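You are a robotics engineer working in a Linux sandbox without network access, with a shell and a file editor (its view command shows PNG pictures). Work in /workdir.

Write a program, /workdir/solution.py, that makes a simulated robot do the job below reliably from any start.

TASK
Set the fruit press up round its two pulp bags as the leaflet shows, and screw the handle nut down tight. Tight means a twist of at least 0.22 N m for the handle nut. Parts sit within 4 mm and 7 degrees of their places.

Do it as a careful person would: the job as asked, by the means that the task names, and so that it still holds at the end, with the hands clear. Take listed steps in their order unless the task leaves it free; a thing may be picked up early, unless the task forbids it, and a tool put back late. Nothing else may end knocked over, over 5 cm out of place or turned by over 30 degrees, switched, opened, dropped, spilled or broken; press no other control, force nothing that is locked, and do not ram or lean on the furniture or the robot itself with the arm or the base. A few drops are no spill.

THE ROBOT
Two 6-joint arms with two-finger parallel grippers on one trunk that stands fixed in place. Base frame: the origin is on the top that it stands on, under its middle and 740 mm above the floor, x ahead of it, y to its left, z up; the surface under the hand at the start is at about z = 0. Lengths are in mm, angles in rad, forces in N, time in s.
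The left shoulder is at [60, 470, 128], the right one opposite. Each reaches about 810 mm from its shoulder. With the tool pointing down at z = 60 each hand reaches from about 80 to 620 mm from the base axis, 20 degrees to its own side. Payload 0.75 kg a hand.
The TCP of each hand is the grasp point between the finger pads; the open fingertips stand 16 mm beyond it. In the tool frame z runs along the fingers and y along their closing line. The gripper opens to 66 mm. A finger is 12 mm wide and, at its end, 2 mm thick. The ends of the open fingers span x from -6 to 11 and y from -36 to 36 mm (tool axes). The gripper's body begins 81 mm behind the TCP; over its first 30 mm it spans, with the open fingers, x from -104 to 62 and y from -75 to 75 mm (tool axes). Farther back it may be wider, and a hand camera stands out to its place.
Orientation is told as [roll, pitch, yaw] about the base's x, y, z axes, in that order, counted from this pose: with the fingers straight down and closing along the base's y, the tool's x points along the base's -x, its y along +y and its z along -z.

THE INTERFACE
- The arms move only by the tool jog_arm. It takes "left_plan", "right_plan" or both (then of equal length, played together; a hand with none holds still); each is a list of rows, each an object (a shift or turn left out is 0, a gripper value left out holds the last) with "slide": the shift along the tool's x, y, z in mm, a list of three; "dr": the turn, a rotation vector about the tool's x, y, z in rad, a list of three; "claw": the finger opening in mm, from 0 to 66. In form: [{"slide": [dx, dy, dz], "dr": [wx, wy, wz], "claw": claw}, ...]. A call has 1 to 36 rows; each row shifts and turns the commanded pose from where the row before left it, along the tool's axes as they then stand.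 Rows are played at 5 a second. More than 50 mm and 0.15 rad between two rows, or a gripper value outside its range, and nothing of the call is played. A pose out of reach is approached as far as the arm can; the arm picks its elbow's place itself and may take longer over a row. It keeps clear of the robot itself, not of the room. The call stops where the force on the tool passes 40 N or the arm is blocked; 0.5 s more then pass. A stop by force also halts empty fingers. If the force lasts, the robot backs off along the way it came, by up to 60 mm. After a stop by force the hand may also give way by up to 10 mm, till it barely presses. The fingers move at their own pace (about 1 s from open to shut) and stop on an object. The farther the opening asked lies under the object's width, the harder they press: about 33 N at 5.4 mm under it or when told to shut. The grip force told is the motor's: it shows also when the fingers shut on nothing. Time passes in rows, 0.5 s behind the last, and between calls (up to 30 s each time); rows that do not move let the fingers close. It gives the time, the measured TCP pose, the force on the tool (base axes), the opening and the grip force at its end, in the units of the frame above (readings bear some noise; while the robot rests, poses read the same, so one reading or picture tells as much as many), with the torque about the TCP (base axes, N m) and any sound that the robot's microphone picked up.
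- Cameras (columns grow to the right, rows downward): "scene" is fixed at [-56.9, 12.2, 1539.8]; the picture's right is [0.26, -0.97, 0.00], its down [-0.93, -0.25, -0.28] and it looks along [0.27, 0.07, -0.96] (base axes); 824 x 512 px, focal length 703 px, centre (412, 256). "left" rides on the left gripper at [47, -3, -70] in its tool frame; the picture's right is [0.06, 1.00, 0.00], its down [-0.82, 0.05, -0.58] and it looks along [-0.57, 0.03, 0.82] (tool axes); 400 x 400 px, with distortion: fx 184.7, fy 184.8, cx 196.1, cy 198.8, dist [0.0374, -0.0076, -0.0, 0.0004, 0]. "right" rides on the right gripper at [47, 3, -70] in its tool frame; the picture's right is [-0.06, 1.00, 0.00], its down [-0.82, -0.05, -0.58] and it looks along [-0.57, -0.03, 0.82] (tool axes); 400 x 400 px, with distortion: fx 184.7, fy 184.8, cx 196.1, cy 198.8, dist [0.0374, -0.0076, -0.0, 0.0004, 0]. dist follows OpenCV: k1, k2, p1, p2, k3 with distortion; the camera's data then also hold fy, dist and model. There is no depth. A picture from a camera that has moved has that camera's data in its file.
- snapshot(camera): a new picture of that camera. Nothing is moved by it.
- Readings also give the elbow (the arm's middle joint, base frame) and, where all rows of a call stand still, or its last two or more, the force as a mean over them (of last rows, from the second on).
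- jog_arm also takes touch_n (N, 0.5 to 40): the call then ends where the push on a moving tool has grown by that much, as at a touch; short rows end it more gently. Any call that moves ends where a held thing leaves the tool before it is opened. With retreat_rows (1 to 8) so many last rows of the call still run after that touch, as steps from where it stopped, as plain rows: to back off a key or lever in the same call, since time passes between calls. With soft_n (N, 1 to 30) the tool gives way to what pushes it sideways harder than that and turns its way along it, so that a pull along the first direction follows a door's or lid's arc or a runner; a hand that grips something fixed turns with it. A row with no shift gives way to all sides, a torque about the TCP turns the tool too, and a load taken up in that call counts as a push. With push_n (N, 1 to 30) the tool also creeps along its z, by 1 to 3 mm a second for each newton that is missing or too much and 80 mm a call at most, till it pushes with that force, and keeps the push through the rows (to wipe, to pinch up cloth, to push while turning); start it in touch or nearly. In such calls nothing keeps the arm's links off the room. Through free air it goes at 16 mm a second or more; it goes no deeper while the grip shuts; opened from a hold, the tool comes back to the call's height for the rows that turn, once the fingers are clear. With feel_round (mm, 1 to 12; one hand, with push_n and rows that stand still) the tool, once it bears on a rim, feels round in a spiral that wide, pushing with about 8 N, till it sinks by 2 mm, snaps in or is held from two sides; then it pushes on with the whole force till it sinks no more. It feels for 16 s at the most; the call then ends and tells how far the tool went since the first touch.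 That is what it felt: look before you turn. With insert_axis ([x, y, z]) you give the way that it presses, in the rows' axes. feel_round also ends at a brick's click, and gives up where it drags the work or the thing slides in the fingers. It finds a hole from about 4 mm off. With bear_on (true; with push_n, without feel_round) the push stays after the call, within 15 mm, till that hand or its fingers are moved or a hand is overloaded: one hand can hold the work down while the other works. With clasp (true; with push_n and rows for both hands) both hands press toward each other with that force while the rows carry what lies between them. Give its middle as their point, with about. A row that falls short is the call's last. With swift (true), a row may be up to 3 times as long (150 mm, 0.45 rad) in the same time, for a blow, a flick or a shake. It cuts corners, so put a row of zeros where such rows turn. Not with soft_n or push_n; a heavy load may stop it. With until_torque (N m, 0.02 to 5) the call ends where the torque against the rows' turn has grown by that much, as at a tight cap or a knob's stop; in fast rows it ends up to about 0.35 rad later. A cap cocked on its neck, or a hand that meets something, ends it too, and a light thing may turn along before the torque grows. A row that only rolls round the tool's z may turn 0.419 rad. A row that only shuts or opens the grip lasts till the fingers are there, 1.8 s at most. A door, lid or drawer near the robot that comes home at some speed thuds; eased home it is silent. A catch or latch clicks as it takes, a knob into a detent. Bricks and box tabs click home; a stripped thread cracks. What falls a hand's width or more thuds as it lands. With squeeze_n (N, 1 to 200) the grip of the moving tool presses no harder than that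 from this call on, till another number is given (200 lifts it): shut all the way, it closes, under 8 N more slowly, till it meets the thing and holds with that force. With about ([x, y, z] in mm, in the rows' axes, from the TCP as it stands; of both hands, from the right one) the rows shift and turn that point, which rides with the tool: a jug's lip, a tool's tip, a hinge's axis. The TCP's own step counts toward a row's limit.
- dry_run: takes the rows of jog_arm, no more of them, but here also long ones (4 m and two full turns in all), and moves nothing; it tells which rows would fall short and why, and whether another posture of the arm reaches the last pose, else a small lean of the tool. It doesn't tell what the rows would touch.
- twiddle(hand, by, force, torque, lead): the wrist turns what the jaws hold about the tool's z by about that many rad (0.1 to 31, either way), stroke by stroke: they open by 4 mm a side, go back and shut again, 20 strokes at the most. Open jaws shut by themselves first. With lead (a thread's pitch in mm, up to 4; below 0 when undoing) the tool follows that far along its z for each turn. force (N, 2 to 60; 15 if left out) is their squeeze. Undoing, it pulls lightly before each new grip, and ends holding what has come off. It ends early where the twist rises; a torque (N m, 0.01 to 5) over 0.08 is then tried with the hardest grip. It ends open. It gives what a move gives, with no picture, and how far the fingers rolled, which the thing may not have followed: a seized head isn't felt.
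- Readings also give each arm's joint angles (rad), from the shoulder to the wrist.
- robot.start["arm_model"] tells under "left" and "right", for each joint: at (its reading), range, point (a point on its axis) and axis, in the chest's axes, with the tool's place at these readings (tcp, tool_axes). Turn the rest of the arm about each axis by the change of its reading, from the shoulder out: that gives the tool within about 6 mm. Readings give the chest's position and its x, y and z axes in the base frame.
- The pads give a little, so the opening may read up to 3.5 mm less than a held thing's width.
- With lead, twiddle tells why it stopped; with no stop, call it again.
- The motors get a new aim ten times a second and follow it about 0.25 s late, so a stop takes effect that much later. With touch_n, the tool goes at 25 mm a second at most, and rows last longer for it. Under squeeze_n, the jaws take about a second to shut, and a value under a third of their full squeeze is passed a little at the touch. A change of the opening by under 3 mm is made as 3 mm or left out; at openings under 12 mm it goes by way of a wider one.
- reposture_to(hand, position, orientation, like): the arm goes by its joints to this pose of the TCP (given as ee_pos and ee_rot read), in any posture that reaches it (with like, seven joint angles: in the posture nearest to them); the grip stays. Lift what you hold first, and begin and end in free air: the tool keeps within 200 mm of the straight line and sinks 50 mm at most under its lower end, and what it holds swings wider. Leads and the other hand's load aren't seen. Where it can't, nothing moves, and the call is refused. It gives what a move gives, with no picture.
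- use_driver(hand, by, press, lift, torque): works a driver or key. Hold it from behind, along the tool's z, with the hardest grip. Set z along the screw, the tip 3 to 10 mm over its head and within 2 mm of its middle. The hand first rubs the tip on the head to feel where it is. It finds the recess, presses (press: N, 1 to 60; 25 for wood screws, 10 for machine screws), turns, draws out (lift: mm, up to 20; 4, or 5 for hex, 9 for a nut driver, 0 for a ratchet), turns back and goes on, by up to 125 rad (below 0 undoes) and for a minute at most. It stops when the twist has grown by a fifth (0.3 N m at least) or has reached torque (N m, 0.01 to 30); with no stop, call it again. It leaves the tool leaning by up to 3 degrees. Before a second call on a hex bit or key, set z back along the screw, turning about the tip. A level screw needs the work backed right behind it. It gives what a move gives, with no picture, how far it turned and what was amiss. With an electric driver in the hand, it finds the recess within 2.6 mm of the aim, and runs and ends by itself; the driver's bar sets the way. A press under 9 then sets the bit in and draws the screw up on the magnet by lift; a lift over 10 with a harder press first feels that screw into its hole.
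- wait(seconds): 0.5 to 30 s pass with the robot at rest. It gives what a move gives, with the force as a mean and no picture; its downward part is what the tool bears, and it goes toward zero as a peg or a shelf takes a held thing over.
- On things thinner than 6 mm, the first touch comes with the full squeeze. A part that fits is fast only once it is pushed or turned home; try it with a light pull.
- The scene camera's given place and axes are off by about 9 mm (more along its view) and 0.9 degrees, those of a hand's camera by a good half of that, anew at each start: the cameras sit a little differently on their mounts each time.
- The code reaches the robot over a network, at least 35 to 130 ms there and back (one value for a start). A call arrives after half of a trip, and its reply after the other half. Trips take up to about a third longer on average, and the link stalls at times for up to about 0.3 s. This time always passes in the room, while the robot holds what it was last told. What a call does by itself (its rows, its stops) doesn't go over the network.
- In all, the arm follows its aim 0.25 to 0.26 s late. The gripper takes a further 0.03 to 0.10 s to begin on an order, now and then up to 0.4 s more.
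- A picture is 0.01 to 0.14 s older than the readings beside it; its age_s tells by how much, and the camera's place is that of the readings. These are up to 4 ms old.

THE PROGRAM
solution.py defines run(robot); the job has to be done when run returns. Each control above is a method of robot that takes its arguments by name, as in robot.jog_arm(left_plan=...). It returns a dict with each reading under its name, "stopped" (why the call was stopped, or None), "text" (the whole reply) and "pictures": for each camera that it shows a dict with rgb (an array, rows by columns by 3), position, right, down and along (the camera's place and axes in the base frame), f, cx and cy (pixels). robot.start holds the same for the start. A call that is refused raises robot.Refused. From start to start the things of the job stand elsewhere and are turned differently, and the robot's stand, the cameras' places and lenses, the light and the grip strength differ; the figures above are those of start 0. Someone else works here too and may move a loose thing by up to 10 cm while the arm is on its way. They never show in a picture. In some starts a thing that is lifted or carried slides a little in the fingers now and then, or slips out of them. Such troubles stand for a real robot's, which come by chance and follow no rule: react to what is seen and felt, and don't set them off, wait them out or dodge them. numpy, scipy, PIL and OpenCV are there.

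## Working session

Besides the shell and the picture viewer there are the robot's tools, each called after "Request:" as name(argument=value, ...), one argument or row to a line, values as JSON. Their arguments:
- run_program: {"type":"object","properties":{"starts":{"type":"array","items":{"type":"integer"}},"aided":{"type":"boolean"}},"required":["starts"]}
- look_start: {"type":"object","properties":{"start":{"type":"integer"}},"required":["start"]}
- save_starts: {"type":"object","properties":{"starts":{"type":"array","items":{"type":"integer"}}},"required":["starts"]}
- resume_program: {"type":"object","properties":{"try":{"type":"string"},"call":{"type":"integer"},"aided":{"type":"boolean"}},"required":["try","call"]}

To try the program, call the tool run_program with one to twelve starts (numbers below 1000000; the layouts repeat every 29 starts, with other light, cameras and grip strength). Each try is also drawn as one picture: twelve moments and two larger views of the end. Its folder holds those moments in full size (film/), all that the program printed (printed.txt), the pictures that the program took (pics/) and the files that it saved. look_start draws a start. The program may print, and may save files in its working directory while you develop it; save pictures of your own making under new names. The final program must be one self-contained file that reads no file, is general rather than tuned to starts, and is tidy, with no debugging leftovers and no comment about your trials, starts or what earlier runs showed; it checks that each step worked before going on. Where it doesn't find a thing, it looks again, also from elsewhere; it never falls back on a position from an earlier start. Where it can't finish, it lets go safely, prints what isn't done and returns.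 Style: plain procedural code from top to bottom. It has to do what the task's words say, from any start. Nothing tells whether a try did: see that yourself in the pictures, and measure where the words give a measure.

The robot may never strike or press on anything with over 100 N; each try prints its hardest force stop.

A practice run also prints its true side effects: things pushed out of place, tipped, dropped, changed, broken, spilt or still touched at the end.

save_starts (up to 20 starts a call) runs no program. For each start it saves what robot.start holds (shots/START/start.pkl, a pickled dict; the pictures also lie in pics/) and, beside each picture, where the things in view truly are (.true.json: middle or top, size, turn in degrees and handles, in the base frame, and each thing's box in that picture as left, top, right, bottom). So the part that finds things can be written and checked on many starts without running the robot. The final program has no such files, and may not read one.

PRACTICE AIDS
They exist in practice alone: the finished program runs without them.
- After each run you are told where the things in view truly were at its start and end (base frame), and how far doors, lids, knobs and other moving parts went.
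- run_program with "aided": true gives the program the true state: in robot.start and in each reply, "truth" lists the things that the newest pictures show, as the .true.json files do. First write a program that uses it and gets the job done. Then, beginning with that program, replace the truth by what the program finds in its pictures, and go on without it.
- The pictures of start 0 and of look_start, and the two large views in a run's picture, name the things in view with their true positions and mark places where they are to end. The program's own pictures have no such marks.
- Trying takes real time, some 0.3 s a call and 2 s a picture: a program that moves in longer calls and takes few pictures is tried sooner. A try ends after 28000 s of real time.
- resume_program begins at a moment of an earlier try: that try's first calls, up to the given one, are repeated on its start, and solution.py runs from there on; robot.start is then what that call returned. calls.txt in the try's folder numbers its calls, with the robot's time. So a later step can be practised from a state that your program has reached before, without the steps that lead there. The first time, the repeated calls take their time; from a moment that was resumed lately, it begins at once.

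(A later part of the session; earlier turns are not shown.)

```bash
cd /workdir; ls runs/004_start10 runs/004_start10/*/ | head -80; cut -c1-330 runs/004_start10/printed.txt; head -5 runs/004_start10/calls.txt
```

```text
runs/004_start10:
calls.txt
film
film.png
pics
printed.txt
solution.py

runs/004_start10/film/:
00_0s.png
01_0s.png
02_6s.png
03_6s.png
04_6s.png
05_11s.png
06_11s.png
07_17s.png
08_17s.png
09_17s.png
10_20s.png
11_20s.png

runs/004_start10/pics/:
000_left.json
000_left.png
000_right.json
000_right.png
000_scene.json
000_scene.png
027_left.json
027_left.png
/workdir/runs/004_start10 ['Refused', 'start']
dict_keys(['stopped', 'text', 'time', 'left_ee_pos', 'left_ee_rot', 'left_ft_force', 'left_ft_torque', 'left_grip_width', 'left_gripper_force', 'left_joint angles', 'left_elbow', 'right_ee_pos', 'right_ee_rot', 'right_ft_force', 'right_ft_torque', 'right_grip_width', 'right_gripper_force', 'right_joint angles', 'right_elbow', 'c
[{'name': 'press base', 'centre': [423.0, 82.0, 124.0], 'size': [226.0, 267.0, 256.0], 'yaw': -91.0, 'tilt': 0, 'foot_top_z': [-4.0, 253.0]}, {'name': 'cage floor', 'centre': [325.0, 325.0, 12.0], 'size': [160.0, 160.0, 24.0], 'yaw': -90.0, 'tilt': 0, 'foot_top_z': [0.0, 24.0]}, {'name': 'oak stave', 'centre': [507.0, 534.0, 68.
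start 0.0 [295.8, 192.4, 255.8] [0.011, 0.01, -0.003] [0.4, 0.0, -0.6] [0.03, -0.02, -0.04] None ['scene', 'right', 'left']
up80 1.0 [295.7, 193.5, 334.7] [0.009, 0.009, -0.002] [-1.2, 3.4, -2.8] [-0.04, -0.03, 0.01] None []
time: 1.0
left_ee_pos: [295.7, 193.5, 334.7]
left_ee_rot: [0.009, 0.009, -0.002]
left_ft_force: [-1.2, 3.4, -2.8]
left_ft_torque: [-0.04, -0.03, 0.01]
left_grip_width: 65.9
left_gripper_force: 0.0
left_joint angles: [0.864, 0.096, 0.0, 1.086, 0.002, 1.97, 0.862]
left_elbow: [117.3, 402.9, 420.9]
right_ee_pos: [348.1, -59.7, 256.5]
right_ee_rot: [-0.014, 0.009, 0.004]
right_ft_force: [-2.4, -4.7, -3.4]
right_ft_torque: [0.09, 0.0, 0.05]
right_grip_width: 65.9
right_gripper_force: 0.1
right_joint angles: [0.958, 0.686, 0.0, 0.422, 0.0, 2.049, 0.955]
right_elbow: [196.0, -277.0, 322.1]
left joints allow a turn about the tool's z of: [3.84, -2.094]
chest position: [-0.1, -0.1, 127.9]
chest axes: [[1.0, 0.0, 0.0], [0.0, 1.0, 0.0], [0.0, 0.0, 1.0]]
wait 2.5 [296.0, 193.0, 335.6] [0.009, 0.009, -0.002] [-1.0, 2.8, -2.4] [-0.01, -0.08, 0.04] None []
0 3.5 [296.1, 193.0, 335.7] [0.009, 0.009, -0.002] [-2.1, 1.1, -2.9] [-0.07, -0.09, 0.01] None []
0 4.5 [296.1, 193.0, 335.8] [0.009, 0.009, -0.002] [-1.7, 2.8, -1.3] [-0.04, -0.08, 0.02] None []
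y200 6.1 [298.9, 392.1, 336.6] [0.004, 0.012, 0.0] [2.6, -0.1, 2.3] [-0.01, -0.1, 0.01] None []
y-1 6.8 [298.7, 392.1, 336.5] [0.002, 0.012, -0.002] [1.5, -0.6, 1.9] [-0.04, -0.13, 0.02] None []
y-1 7.6 [298.5, 391.0, 336.6] [0.002, 0.012, -0.002] [0.9, -0.9, 0.1] [0.0, -0.04, 0.01] None []
y-1 8.4 [298.0, 390.1, 336.6] [0.002, 0.012, -0.002] [1.2, 0.5, 0.1] [0.04, -0.05, 0.0] None []
y-1 9.2 [297.6, 388.9, 336.8] [0.002, 0.012, -0.002] [0.1, 0.4, -0.1] [0.04, -0.06, 0.02] None []
y-1 9.9 [297.3, 388.2, 336.6] [0.002, 0.012, -0.002] [0.4, 1.1, 0.0] [0.02, -0.08, -0.03] None []
y-1 10.7 [297.1, 387.1, 336.9] [0.002, 0.012, -0.002] [-1.3, 1.0, -0.8] [-0.01, -0.05, 0.02] None []
x+1 11.5 [297.1, 387.1, 337.0] [0.002, 0.012, -0.002] [-0.4, 0.1, -1.5] [-0.01, -0.06, -0.01] None []
x+1 12.3 [297.5, 386.9, 336.5] [0.004, 0.014, -0.002] [-1.6, 1.4, -1.8] [-0.01, -0.04, -0.02] None []
x+1 13.0 [297.8, 386.7, 336.3] [0.004, 0.014, -0.002] [-1.7, 0.6, -1.6] [0.0, 0.0, 0.02] None []
x+1 13.8 [299.1, 386.6, 335.7] [0.003, 0.017, -0.002] [-1.9, 0.7, -2.8] [0.02, 0.04, 0.04] None []
x+1 14.6 [299.6, 387.3, 336.2] [0.003, 0.016, -0.002] [-1.2, 0.5, -1.6] [0.02, -0.05, -0.02] None []
x+1 15.4 [301.1, 387.0, 336.5] [0.003, 0.014, -0.002] [-2.0, 1.8, -2.4] [0.01, -0.04, 0.01] None []
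z-1 16.2 [301.6, 386.8, 336.4] [0.002, 0.014, -0.002] [-1.7, -0.6, -0.7] [0.03, 0.08, 0.01] None []
z-1 16.9 [302.4, 386.6, 336.5] [0.002, 0.011, -0.001] [0.6, 0.1, 0.9] [0.05, 0.04, 0.0] None []
z-1 17.7 [302.9, 386.4, 335.8] [0.0, 0.009, -0.001] [0.8, -0.1, 1.9] [0.08, 0.04, 0.0] None []
z-1 18.5 [303.6, 386.2, 334.9] [0.0, 0.007, -0.002] [1.0, -0.2, 1.7] [0.02, 0.06, -0.02] None []
z-1 19.3 [303.6, 386.2, 334.1] [0.002, 0.008, -0.002] [0.2, -0.5, 2.0] [0.06, 0.03, 0.03] None []
z-1 20.0 [303.7, 386.1, 332.5] [0.002, 0.01, -0.001] [0.6, -0.8, 0.4] [0.06, 0.07, 0.01] None []
dict_keys(['stopped', 'text', 'taken', 'truth', 'pictures']) taken
{'stopped': None, 'text': 'left hand would fall short: row 1 (row 1: joint 5 at its end (1 is at the shoulder); short by 305.0 mm and 0.0 rad; no clear posture reaches the last pose from here)', 'left hand would fall short': 'row 1 (row 1: joint 5 at its end (1 is at the shoulder); short by 305.0 mm and 0.0 rad; no clear posture
1 1.0 s jog_arm
2 2.5 s wait
3 3.5 s jog_arm
4 4.5 s jog_arm
5 6.1 s jog_arm
```

View /workdir/runs/004_start10/film.png

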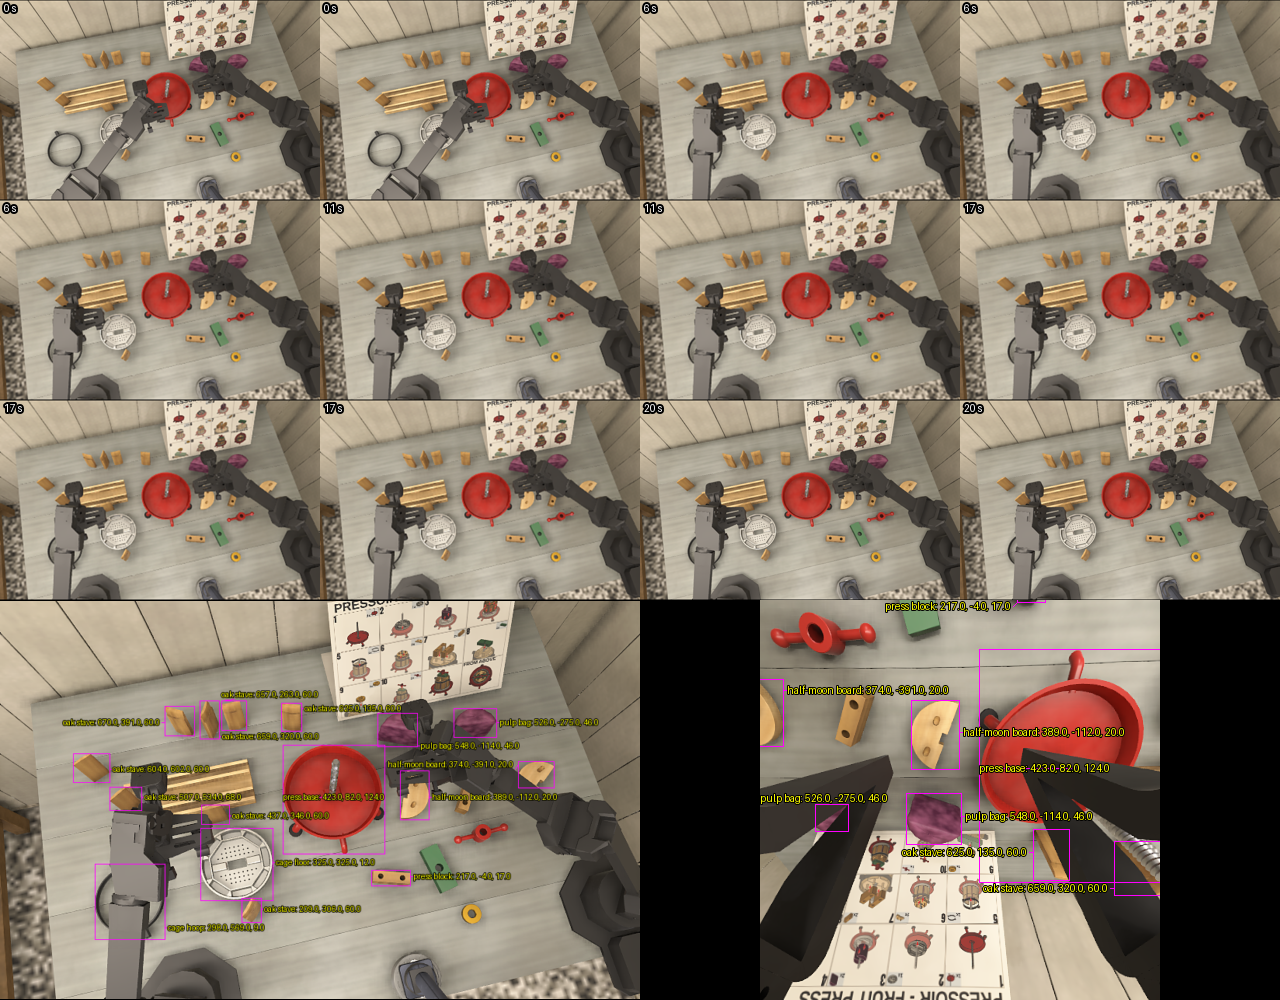

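```bash
mkdir -p /workdir/dev; cd /workdir; cat > dev/kin.py <<'EOF'
import numpy as np
from scipy.spatial.transform import Rotation as Rot
R0=np.diag([-1.,1,-1])
SH={'left':np.array([60,470,128.]),'right':np.array([60,-470,128.])}
SG={'left':-1,'right':1}
LO=np.array([-3.054,-1.815,0.035,-3.054,-1.833,-3.054]);HI=np.array([3.054,1.222,3.107,3.054,2.199,3.054])
def rx(a): c,s=np.cos(a),np.sin(a); return np.array([[1,0,0],[0,c,-s],[0,s,c]])
def ry(a): c,s=np.cos(a),np.sin(a); return np.array([[c,0,s],[0,1,0],[-s,0,c]])
def rz(a): c,s=np.cos(a),np.sin(a); return np.array([[c,-s,0],[s,c,0],[0,0,1]])
def rv(v): return Rot.from_rotvec(v).as_matrix()
def lg(R): return Rot.from_matrix(R).as_rotvec()
def T(R=np.eye(3),p=(0,0,0)):
    M=np.eye(4);M[:3,:3]=R;M[:3,3]=p;return M
inv=np.linalg.inv
def pose(r,h): return T(Rot.from_euler('xyz',r[h+'_ee_rot']).as_matrix()@R0,r[h+'_ee_pos'])
def joints(r,h): return np.delete(np.array(r[h+'_joint angles']),2)
def fk_model(m,q):
    q7=np.insert(q,2,0); M=np.eye(4)
    for i in range(7):
        if i==2: continue
        a=np.array(m['axis'][i]);p=np.array(m['point'][i]);R=rv(a/np.linalg.norm(a)*(q7[i]-m['at'][i]))
        M=M@T(R,p-R@p)
    return T(p=(0,0,128))@M@T(np.array(m['tool_axes']).T,m['tcp'])
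TOOL=np.array([[0,0,1.],[0,1,0],[-1,0,0]])
def frames(h,q):
    s=SG[h]
    A=T(rz(s*q[0]),SH[h])@T(ry(q[1]))
    B=A@T(ry(q[2]-np.pi/2),(59.55,0,300))
    C=B@T(rx(s*q[3]),(300,0,0))@T(ry(q[4]))
    D=C@T(rx(s*q[5]))@T(TOOL,(199.8,0,0))
    return A,B,C,D
def fk(h,q): return frames(h,q)[3]
def ik(h,M,flip=False):
    s=SG[h];w=M[:3,3]-199.8*M[:3,2]-SH[h]
    az=np.arctan2(w[1],w[0]);r=np.hypot(w[0],w[1]);d=np.linalg.norm(w);L1=np.hypot(59.55,300);o=np.arctan2(59.55,300)
    c=(d*d-L1*L1-9e4)/(2*L1*300)
    if abs(c)>1: return None
    e=np.arccos(c); q3=e+o
    q2=np.arctan2(r,w[2])-np.arctan2(300*np.sin(e),L1+300*np.cos(e))-o
    W=(rz(az)@ry(q2+q3-np.pi/2)).T@M[:3,:3]@TOOL.T
    b=np.arccos(np.clip(W[0,0],-1,1));a=np.arctan2(W[1,0],-W[2,0]);g=np.arctan2(W[0,1],W[0,2])
    if flip: b=-b;a=a-np.pi*np.sign(a);g=g-np.pi*np.sign(g)
    return np.array([s*az,q2,q3,s*a,b,s*g])
def tool(az,tilt,p,flip=False):
    """tool leaning: points along azimuth az, tilt from straight down; camera on the underside unless flip"""
    return T(rz(az)@ry(-tilt)@R0@(rz(np.pi) if flip else np.eye(3)),p)
EOF
python3 -c "
import sys;sys.path.insert(0,'dev')
from kin import *
import pickle
np.set_printoptions(precision=3,suppress=True)
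d=pickle.load(open('shots/0/start.pkl','rb'))
for h in ['left','right']:
  for k in range(3):
    q=np.random.uniform(LO,HI)*[1,.3,1,1,1,1]
    E=inv(fk_model(d['arm_model'][h],q))@fk(h,q);print(h,E[:3,3],lg(E[:3,:3]), q, ik(h,fk(h,q),q[4]<0))
"

```

```text
left [0.071 0.012 0.145] [0.    0.001 0.001] [-0.263 -0.302  1.988 -0.992  0.988 -2.711] [-0.263 -0.302  1.988 -0.992  0.988 -2.711]
left [0.173 0.037 0.004] [0.    0.001 0.001] [ 0.808 -0.184  2.007 -2.945 -1.636  2.946] [ 0.808 -0.184  2.007 -2.945 -1.636  2.946]
left [0.152 0.01  0.092] [-0.     0.001  0.001] [ 0.316 -0.5    1.86  -1.723  0.274  0.668] [ 0.316 -0.5    1.86  -1.723  0.274  0.668]
right [0.203 0.052 0.121] [-0.     0.001 -0.001] [ 0.453 -0.497  2.326  0.053 -0.073  2.411] [ 0.453 -0.497  2.326  0.053 -0.073  2.411]
right [ 0.048 -0.031  0.097] [-0.     0.001 -0.001] [-1.395  0.176  1.723 -1.602  2.1   -0.04 ] [-1.395  0.176  1.723 -1.602  2.1   -0.04 ]
right [0.12  0.032 0.071] [-0.     0.001 -0.001] [-1.975  0.349  0.419  1.173  1.986 -1.363] [-1.975  0.349  0.419  1.173  1.986 -1.363]
```

```bash
cd /workdir; python3 -c "
import sys;sys.path.insert(0,'dev')
from kin import *
import pickle,json
from scipy.optimize import least_squares
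np.set_printoptions(precision=1,suppress=True)
d=pickle.load(open('shots/13/start.pkl','rb'));c=d['pictures']['scene']
Rc=np.array([c['right'],c['down'],c['along']])
def pr(P):
    q=(P-c['position'])@Rc.T;return q[:,:2]/q[:,2:]*c['f']+[c['cx'],c['cy']]
uv=np.array([[509,153],[709,178],[777,42],[538,16]])
def cor(x):
    R=rz(x[2])@ry(-x[3]);return np.array([[0,0,0],[0,-x[4],0],[x[5],-x[4],0],[x[5],0,0]])@R.T+[x[0],x[1],3]
s=least_squares(lambda x:(pr(cor(x))-uv).ravel(),[600,0,0,.8,420,297]);print(s.x*[1,1,57.3,57.3,1,1],s.fun,cor(s.x))
for t in json.load(open('shots/13/pics/000_scene.true.json'))['things']: print(t['name'],t['centre'],t['yaw'])
def bp(u,v,z):
    r=np.array([(u-c['cx'])/c['f'],(v-c['cy'])/c['f'],1])@Rc;return c['position']+r*(z-c['position'][2])/r[2]
print('plate',bp(1347-824,405,15),'nut',bp(1504-824,300,20),'washer',bp(1342-824,276,8),'block',bp(1213-824,325,30),bp(1437-824,290,30))
print('rack',bp(1057-824,170,10),bp(1066-824,132,10))
print('table',bp(1007-824,15,0),bp(1585-824,100,0),bp(898-824,412,0))
"

```

```text
[598.5 -24.6   2.   58.3 421.1 297.6] [-0.2  0.5  0.1 -0.5 -0.1  0.4  0.2 -0.4] [[ 598.5  -24.6    3. ]
 [ 613.3 -445.4    3. ]
 [ 769.6 -439.9  256.2]
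 [ 754.8  -19.1  256.2]]
press base [395.0, 100.0, 124.0] -90.0
cage floor [287.0, 329.0, 12.0] -89.0
oak stave [649.0, 423.0, 60.0] 68.0
oak stave [511.0, 469.0, 68.0] -110.0
oak stave [593.0, 160.0, 60.0] 60.0
oak stave [412.0, 424.0, 60.0] -174.0
oak stave [583.0, 409.0, 60.0] 46.0
oak stave [662.0, 257.0, 60.0] 12.0
oak stave [387.0, 592.0, 60.0] -128.0
oak stave [657.0, 529.0, 60.0] 62.0
cage hoop [245.0, 547.0, 9.0] 117.0
pulp bag [476.0, -97.0, 46.0] 102.0
half-moon board [248.0, -102.0, 20.0] 129.0
press block [203.0, 171.0, 17.0] -85.0
pulp bag [518.0, -217.0, 46.0] -172.0
half-moon board [542.0, -396.0, 20.0] -77.0
plate [  88.7 -114.5   15. ] nut [ 338.3 -394.2   20. ] washer [337.3 -75.5   8. ] block [195.4 161.6  30. ] [ 334.5 -259.5   30. ]
rack [464.9 540.   10. ] [551.9 541.   10. ]
table [812.8 740.5   0. ] [ 812.5 -548.9   -0. ] [-63.6 730.1   0. ]
```

```bash
cd /workdir; cat > dev/mv.py <<'EOF'
import sys,pickle,os
from kin import *
np.set_printoptions(precision=3,suppress=True,linewidth=200)
CAM={'left':T(np.array([[0.06,1,0],[-0.82,0.05,-0.58],[-0.57,0.03,0.82]]).T,(47,-3,-70)),'right':T(np.array([[-0.06,1,0],[-0.82,-0.05,-0.58],[-0.57,-0.03,0.82]]).T,(47,3,-70))}
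class Bot:
    def __init__(s,robot):
        s.robot=robot;s.r=robot.start;s.log=[];s.n=0
    def pose(s,h): return pose(s.r,h)
    def q(s,h): return joints(s.r,h)
    def rows(s,A,Ms,step=40,ang=0.13):
        out=[]
        for B in Ms:
            w=lg(A[:3,:3].T@B[:3,:3]);d=B[:3,3]-A[:3,3]
            n=int(max(np.linalg.norm(d)/step,np.linalg.norm(w)/ang))+1
            for k in range(n):
                R=A[:3,:3]@rv(w*k/n)
                out.append({'slide':(R.T@d/n).tolist(),'dr':(w/n).tolist()})
            A=B
        return out
    def play(s,h,rows,**kw):
        for i in range(0,len(rows),36):
            s.r=s.robot.jog_arm(**{h+'_plan':rows[i:i+36]},**kw)
            if s.r['stopped']: print('STOP',s.r['stopped']);break
        return s.r
    def go(s,h,*Ms,step=40,ang=.13,fix=1,**kw):
        s.play(h,s.rows(s.pose(h),Ms,step,ang),**kw)
        for i in range(fix):
            E=inv(s.pose(h))@Ms[-1]
            if s.r['stopped'] or (np.linalg.norm(E[:3,3])<2 and np.linalg.norm(lg(E[:3,:3]))<.01): break
            s.play(h,s.rows(s.pose(h),Ms[-1:]))
    def goj(s,h,M,flip=False):
        q0=s.q(h);q1=ik(h,M,flip)
        if q1 is None or (q1<LO).any() or (q1>HI).any(): print('unreachable',M[:3,3],q1);return False
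        n=int(abs(q1-q0).max()/.1)+1
        s.go(h,*[fk(h,q0+(q1-q0)*k/n) for k in range(1,n+1)],step=48,ang=.145)
        return True
    def claw(s,h,w,**kw): return s.play(h,[{'claw':w}],**kw)
    def snap(s,cam,tag='',still=True):
        if still and cam!='scene': s.play(cam,[{}])
        p=s.robot.snapshot(camera=cam)
        d=dict(tag=tag,cam=cam,pic=p['pictures'][cam],r={k:v for k,v in s.r.items() if k!='pictures'},truth=p.get('truth'))
        s.log.append(d);return d
    def save(s): pickle.dump(s.log,open('log.pkl','wb'))
def aim(h,P,az,tilt,dist,flip=False,lean=0.2):
    M=tool(az,tilt,(0,0,0),flip)
    v=CAM[h][:3,3]+dist*np.array([-np.sin(lean),0,np.cos(lean)])
    M[:3,3]=np.array(P)-M[:3,:3]@v
    return M
EOF
cat > solution.py <<'EOF'
import sys;sys.path.insert(0,'/workdir/dev')
from mv import *
def run(robot):
    b=Bot(robot);D=np.radians
    O=np.array([598.5,-24.6,3]);u=np.array([14.8,-420.8,0])/421;v=np.array([156.3,5.5,253.2])/297.6
    h='right'
    b.goj(h,tool(0,.8,(450,-150,300)))
    for row,(hh,tl,ds) in enumerate([(215,60,115),(133,58,115),(50,40,125)]):
        for col in (range(4) if row%2==0 else range(3,-1,-1)):
            P=O+u*(60+100*col)+v*hh
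            b.goj(h,aim(h,P,0,D(tl),ds));b.snap(h,f'leaf{row}{col}')
    b.goj(h,tool(0,.5,(400,-250,250)))
    for nm,P in [('nut',(338,-394,10)),('block',(334,-260,15)),('board',(248,-102,15)),('plate',(89,-114,10)),('washer',(337,-75,5))]:
        az=np.arctan2(P[1]+470,P[0]-60)
        b.goj(h,aim(h,P,az,0,220));b.goj(h,aim(h,P,az,0,135));b.snap(h,nm)
        b.goj(h,aim(h,P,az,D(35),135));b.snap(h,nm)
        b.goj(h,aim(h,P,az,0,220))
    b.goj(h,tool(0,.3,(300,-350,250)))
    h='left'
    for nm,P in [('floor',(287,329,10)),('hoop',(245,547,10))]:
        az=np.arctan2(P[1]-470,P[0]-60)
        b.goj(h,aim(h,P,az,0,300));b.snap(h,nm);b.goj(h,aim(h,P,az,0,170));b.snap(h,nm)
        b.goj(h,aim(h,P,az,D(20),160));b.snap(h,nm)
        b.goj(h,aim(h,P,az,0,300))
    for nm,P in [('stave',(387,592,110))]:
        az=np.arctan2(P[1]-470,P[0]-60)
        b.goj(h,aim(h,P,az,0,200));b.goj(h,aim(h,P,az,0,125));b.snap(h,nm)
        b.goj(h,aim(h,P,az,D(40),140));b.snap(h,nm)
        b.goj(h,aim(h,P,az,0,220))
    az=np.arctan2(100-470,395-60)
    b.goj(h,tool(az,.5,(280,230,290)));b.snap(h,'base')
    b.goj(h,aim(h,(395,100,60),az,D(35),230));b.snap(h,'base')
    b.goj(h,aim(h,(395,100,60),az,D(45),150));b.snap(h,'base')
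    b.goj(h,aim(h,(395,100,60),az,D(45),260))
    b.goj(h,aim(h,(395,100,240),az,D(60),140));b.snap(h,'base')
    b.snap('scene')
    b.save()
EOF
```

```text
(no output)
```

Request:
run_program(
  starts=[13],
)

```text
start 13: the program ran to its end; ended at 159 s after 165 calls; force stops 0; side effects: none; picture: runs/005_start13/film.png
truly, at the start (base frame, mm): press base middle [395.0, 100.0, 124.0], turned -90.0 degrees; cage floor middle [287.0, 329.0, 12.0], turned -89.0 degrees; oak stave middle [649.0, 423.0, 60.0], turned 68.0 degrees; oak stave middle [511.0, 469.0, 68.0], turned -110.0 degrees; oak stave middle [593.0, 160.0, 60.0], turned 60.0 degrees; oak stave middle [412.0, 424.0, 60.0], turned -174.0 degrees; oak stave middle [583.0, 409.0, 60.0], turned 46.0 degrees; oak stave middle [662.0, 257.0, 60.0], turned 12.0 degrees; oak stave middle [387.0, 592.0, 60.0], turned -128.0 degrees; oak stave middle [657.0, 529.0, 60.0], turned 62.0 degrees; cage hoop middle [245.0, 547.0, 9.0], turned 117.0 degrees; pulp bag middle [476.0, -97.0, 46.0], turned 102.0 degrees; half-moon board middle [248.0, -102.0, 20.0], turned 129.0 degrees; press block middle [203.0, 171.0, 17.0], turned -85.0 degrees; pulp bag middle [518.0, -217.0, 46.0], turned -172.0 degrees; half-moon board middle [542.0, -396.0, 20.0], turned -77.0 degrees
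truly, at the end (base frame, mm): press base middle [395.0, 100.0, 124.0], turned -90.0 degrees; cage floor middle [287.0, 329.0, 12.0], turned -89.0 degrees; oak stave middle [649.0, 423.0, 60.0], turned 68.0 degrees; oak stave middle [511.0, 469.0, 68.0], turned -110.0 degrees; oak stave middle [593.0, 160.0, 60.0], turned 60.0 degrees; oak stave middle [412.0, 424.0, 60.0], turned -174.0 degrees; oak stave middle [583.0, 409.0, 60.0], turned 46.0 degrees; oak stave middle [662.0, 257.0, 60.0], turned 12.0 degrees; oak stave middle [387.0, 592.0, 60.0], turned -128.0 degrees; oak stave middle [657.0, 529.0, 60.0], turned 62.0 degrees; cage hoop middle [245.0, 547.0, 9.0], turned 117.0 degrees; pulp bag middle [476.0, -97.0, 46.0], turned 102.0 degrees; half-moon board middle [248.0, -102.0, 20.0], turned 129.0 degrees; press block middle [203.0, 171.0, 17.0], turned -85.0 degrees; pulp bag middle [518.0, -217.0, 46.0], turned -172.0 degrees; half-moon board middle [542.0, -396.0, 20.0], turned -77.0 degrees
unreachable [688.618 -83.598 228.194] None
```

```bash
cd /workdir; cat > dev/sheet.py <<'EOF'
import cv2,numpy as np,pickle
def load(run):
    import glob
    return pickle.load(open(glob.glob(f'/workdir/runs/{run}*/log.pkl')[0],'rb'))
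def sheet(ims,cols,fn='/workdir/tmp/a.png',rgb=True):
    h=max(i.shape[0] for i in ims);w=max(i.shape[1] for i in ims)
    rows=(len(ims)+cols-1)//cols
    S=np.zeros((rows*h,cols*w,3),np.uint8)
    for k,i in enumerate(ims): S[k//cols*h:k//cols*h+i.shape[0],k%cols*w:k%cols*w+i.shape[1]]=i
    cv2.imwrite(fn,S[...,::-1] if rgb else S)
def up(i,f): return cv2.resize(np.ascontiguousarray(i),None,fx=f,fy=f,interpolation=cv2.INTER_CUBIC)
def lab(i,t):
    i=np.ascontiguousarray(i).copy();cv2.putText(i,t,(3,14),0,.5,(0,0,0),3);cv2.putText(i,t,(3,14),0,.5,(255,255,0),1);return i
EOF
python3 -c "
import sys;sys.path.insert(0,'dev')
from sheet import *
L=load('005')
print([l['tag'] for l in L])
ims=[lab(up(l['pic']['rgb'][20:260,80:320][::-1,::-1],2),l['tag']) for l in L if l['tag'].startswith('leaf')]
sheet(ims,4)
"
```

```text
['leaf00', 'leaf01', 'leaf02', 'leaf03', 'leaf13', 'leaf12', 'leaf11', 'leaf10', 'leaf20', 'leaf21', 'leaf22', 'leaf23', 'nut', 'nut', 'block', 'block', 'board', 'board', 'plate', 'plate', 'washer', 'washer', 'floor', 'floor', 'floor', 'hoop', 'hoop', 'hoop', 'stave', 'stave', 'base', 'base', 'base', 'base', '']
```

View /workdir/tmp/a.png

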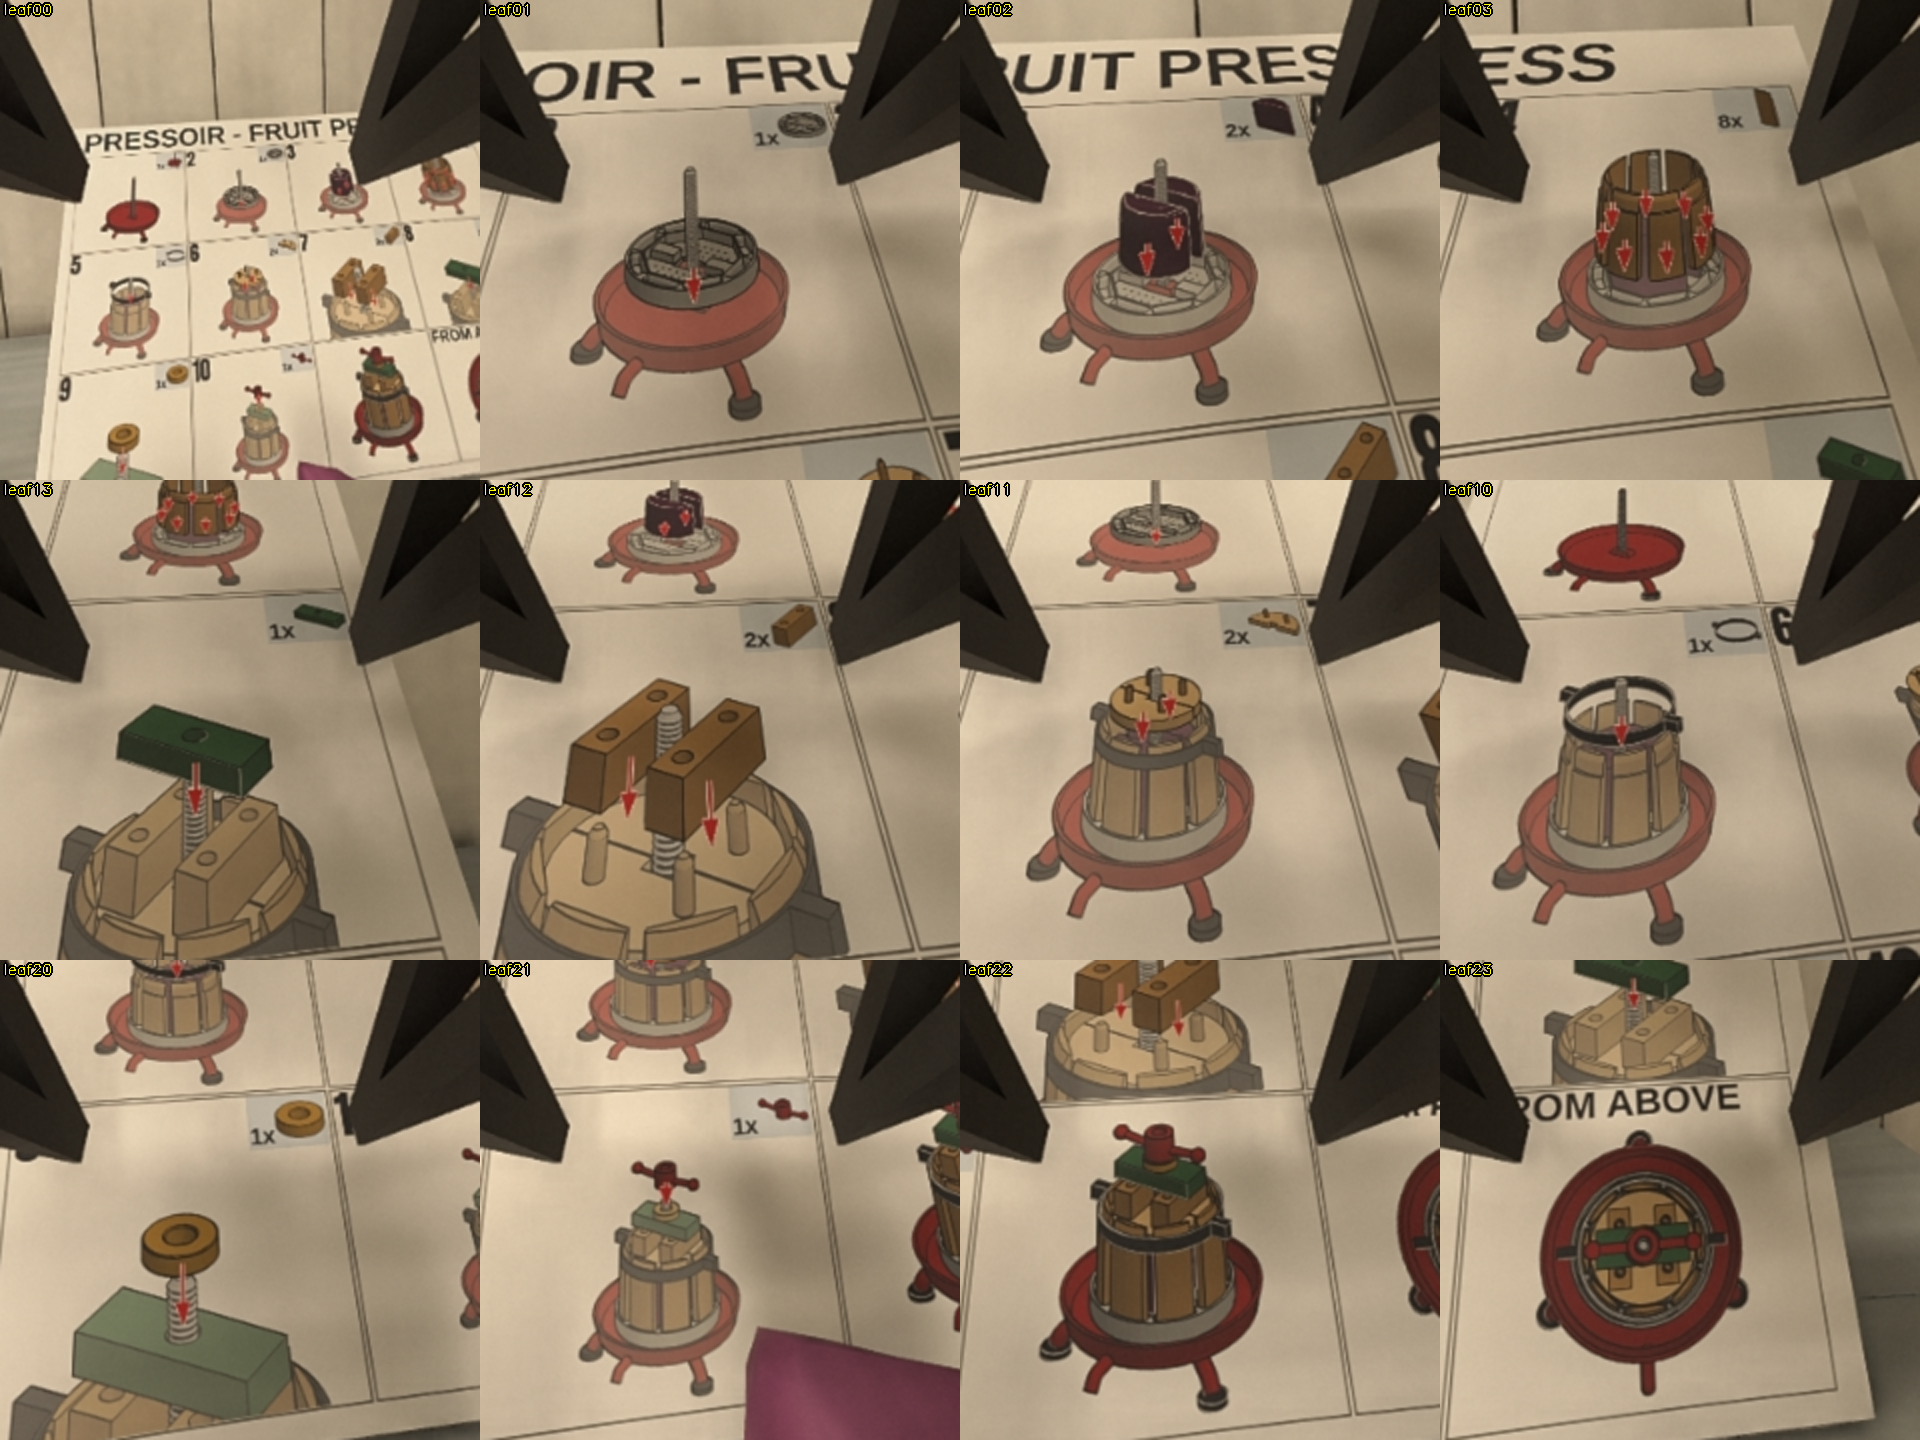

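```bash
cd /workdir; python3 -c "
import sys;sys.path.insert(0,'dev')
from sheet import *
L=load('005')
ims=[lab(up(l['pic']['rgb'][10:210,100:300][::-1,::-1],2),l['tag']) for l in L[12:22]+L[28:30]]
sheet(ims,4)
ims=[lab(up(l['pic']['rgb'][0:300,50:350][::-1,::-1],2),l['tag']) for l in [L[i] for i in (23,24,26,31,32,33)]]
sheet(ims,3,'tmp/b.png')
"
```

```text
(no output)
```

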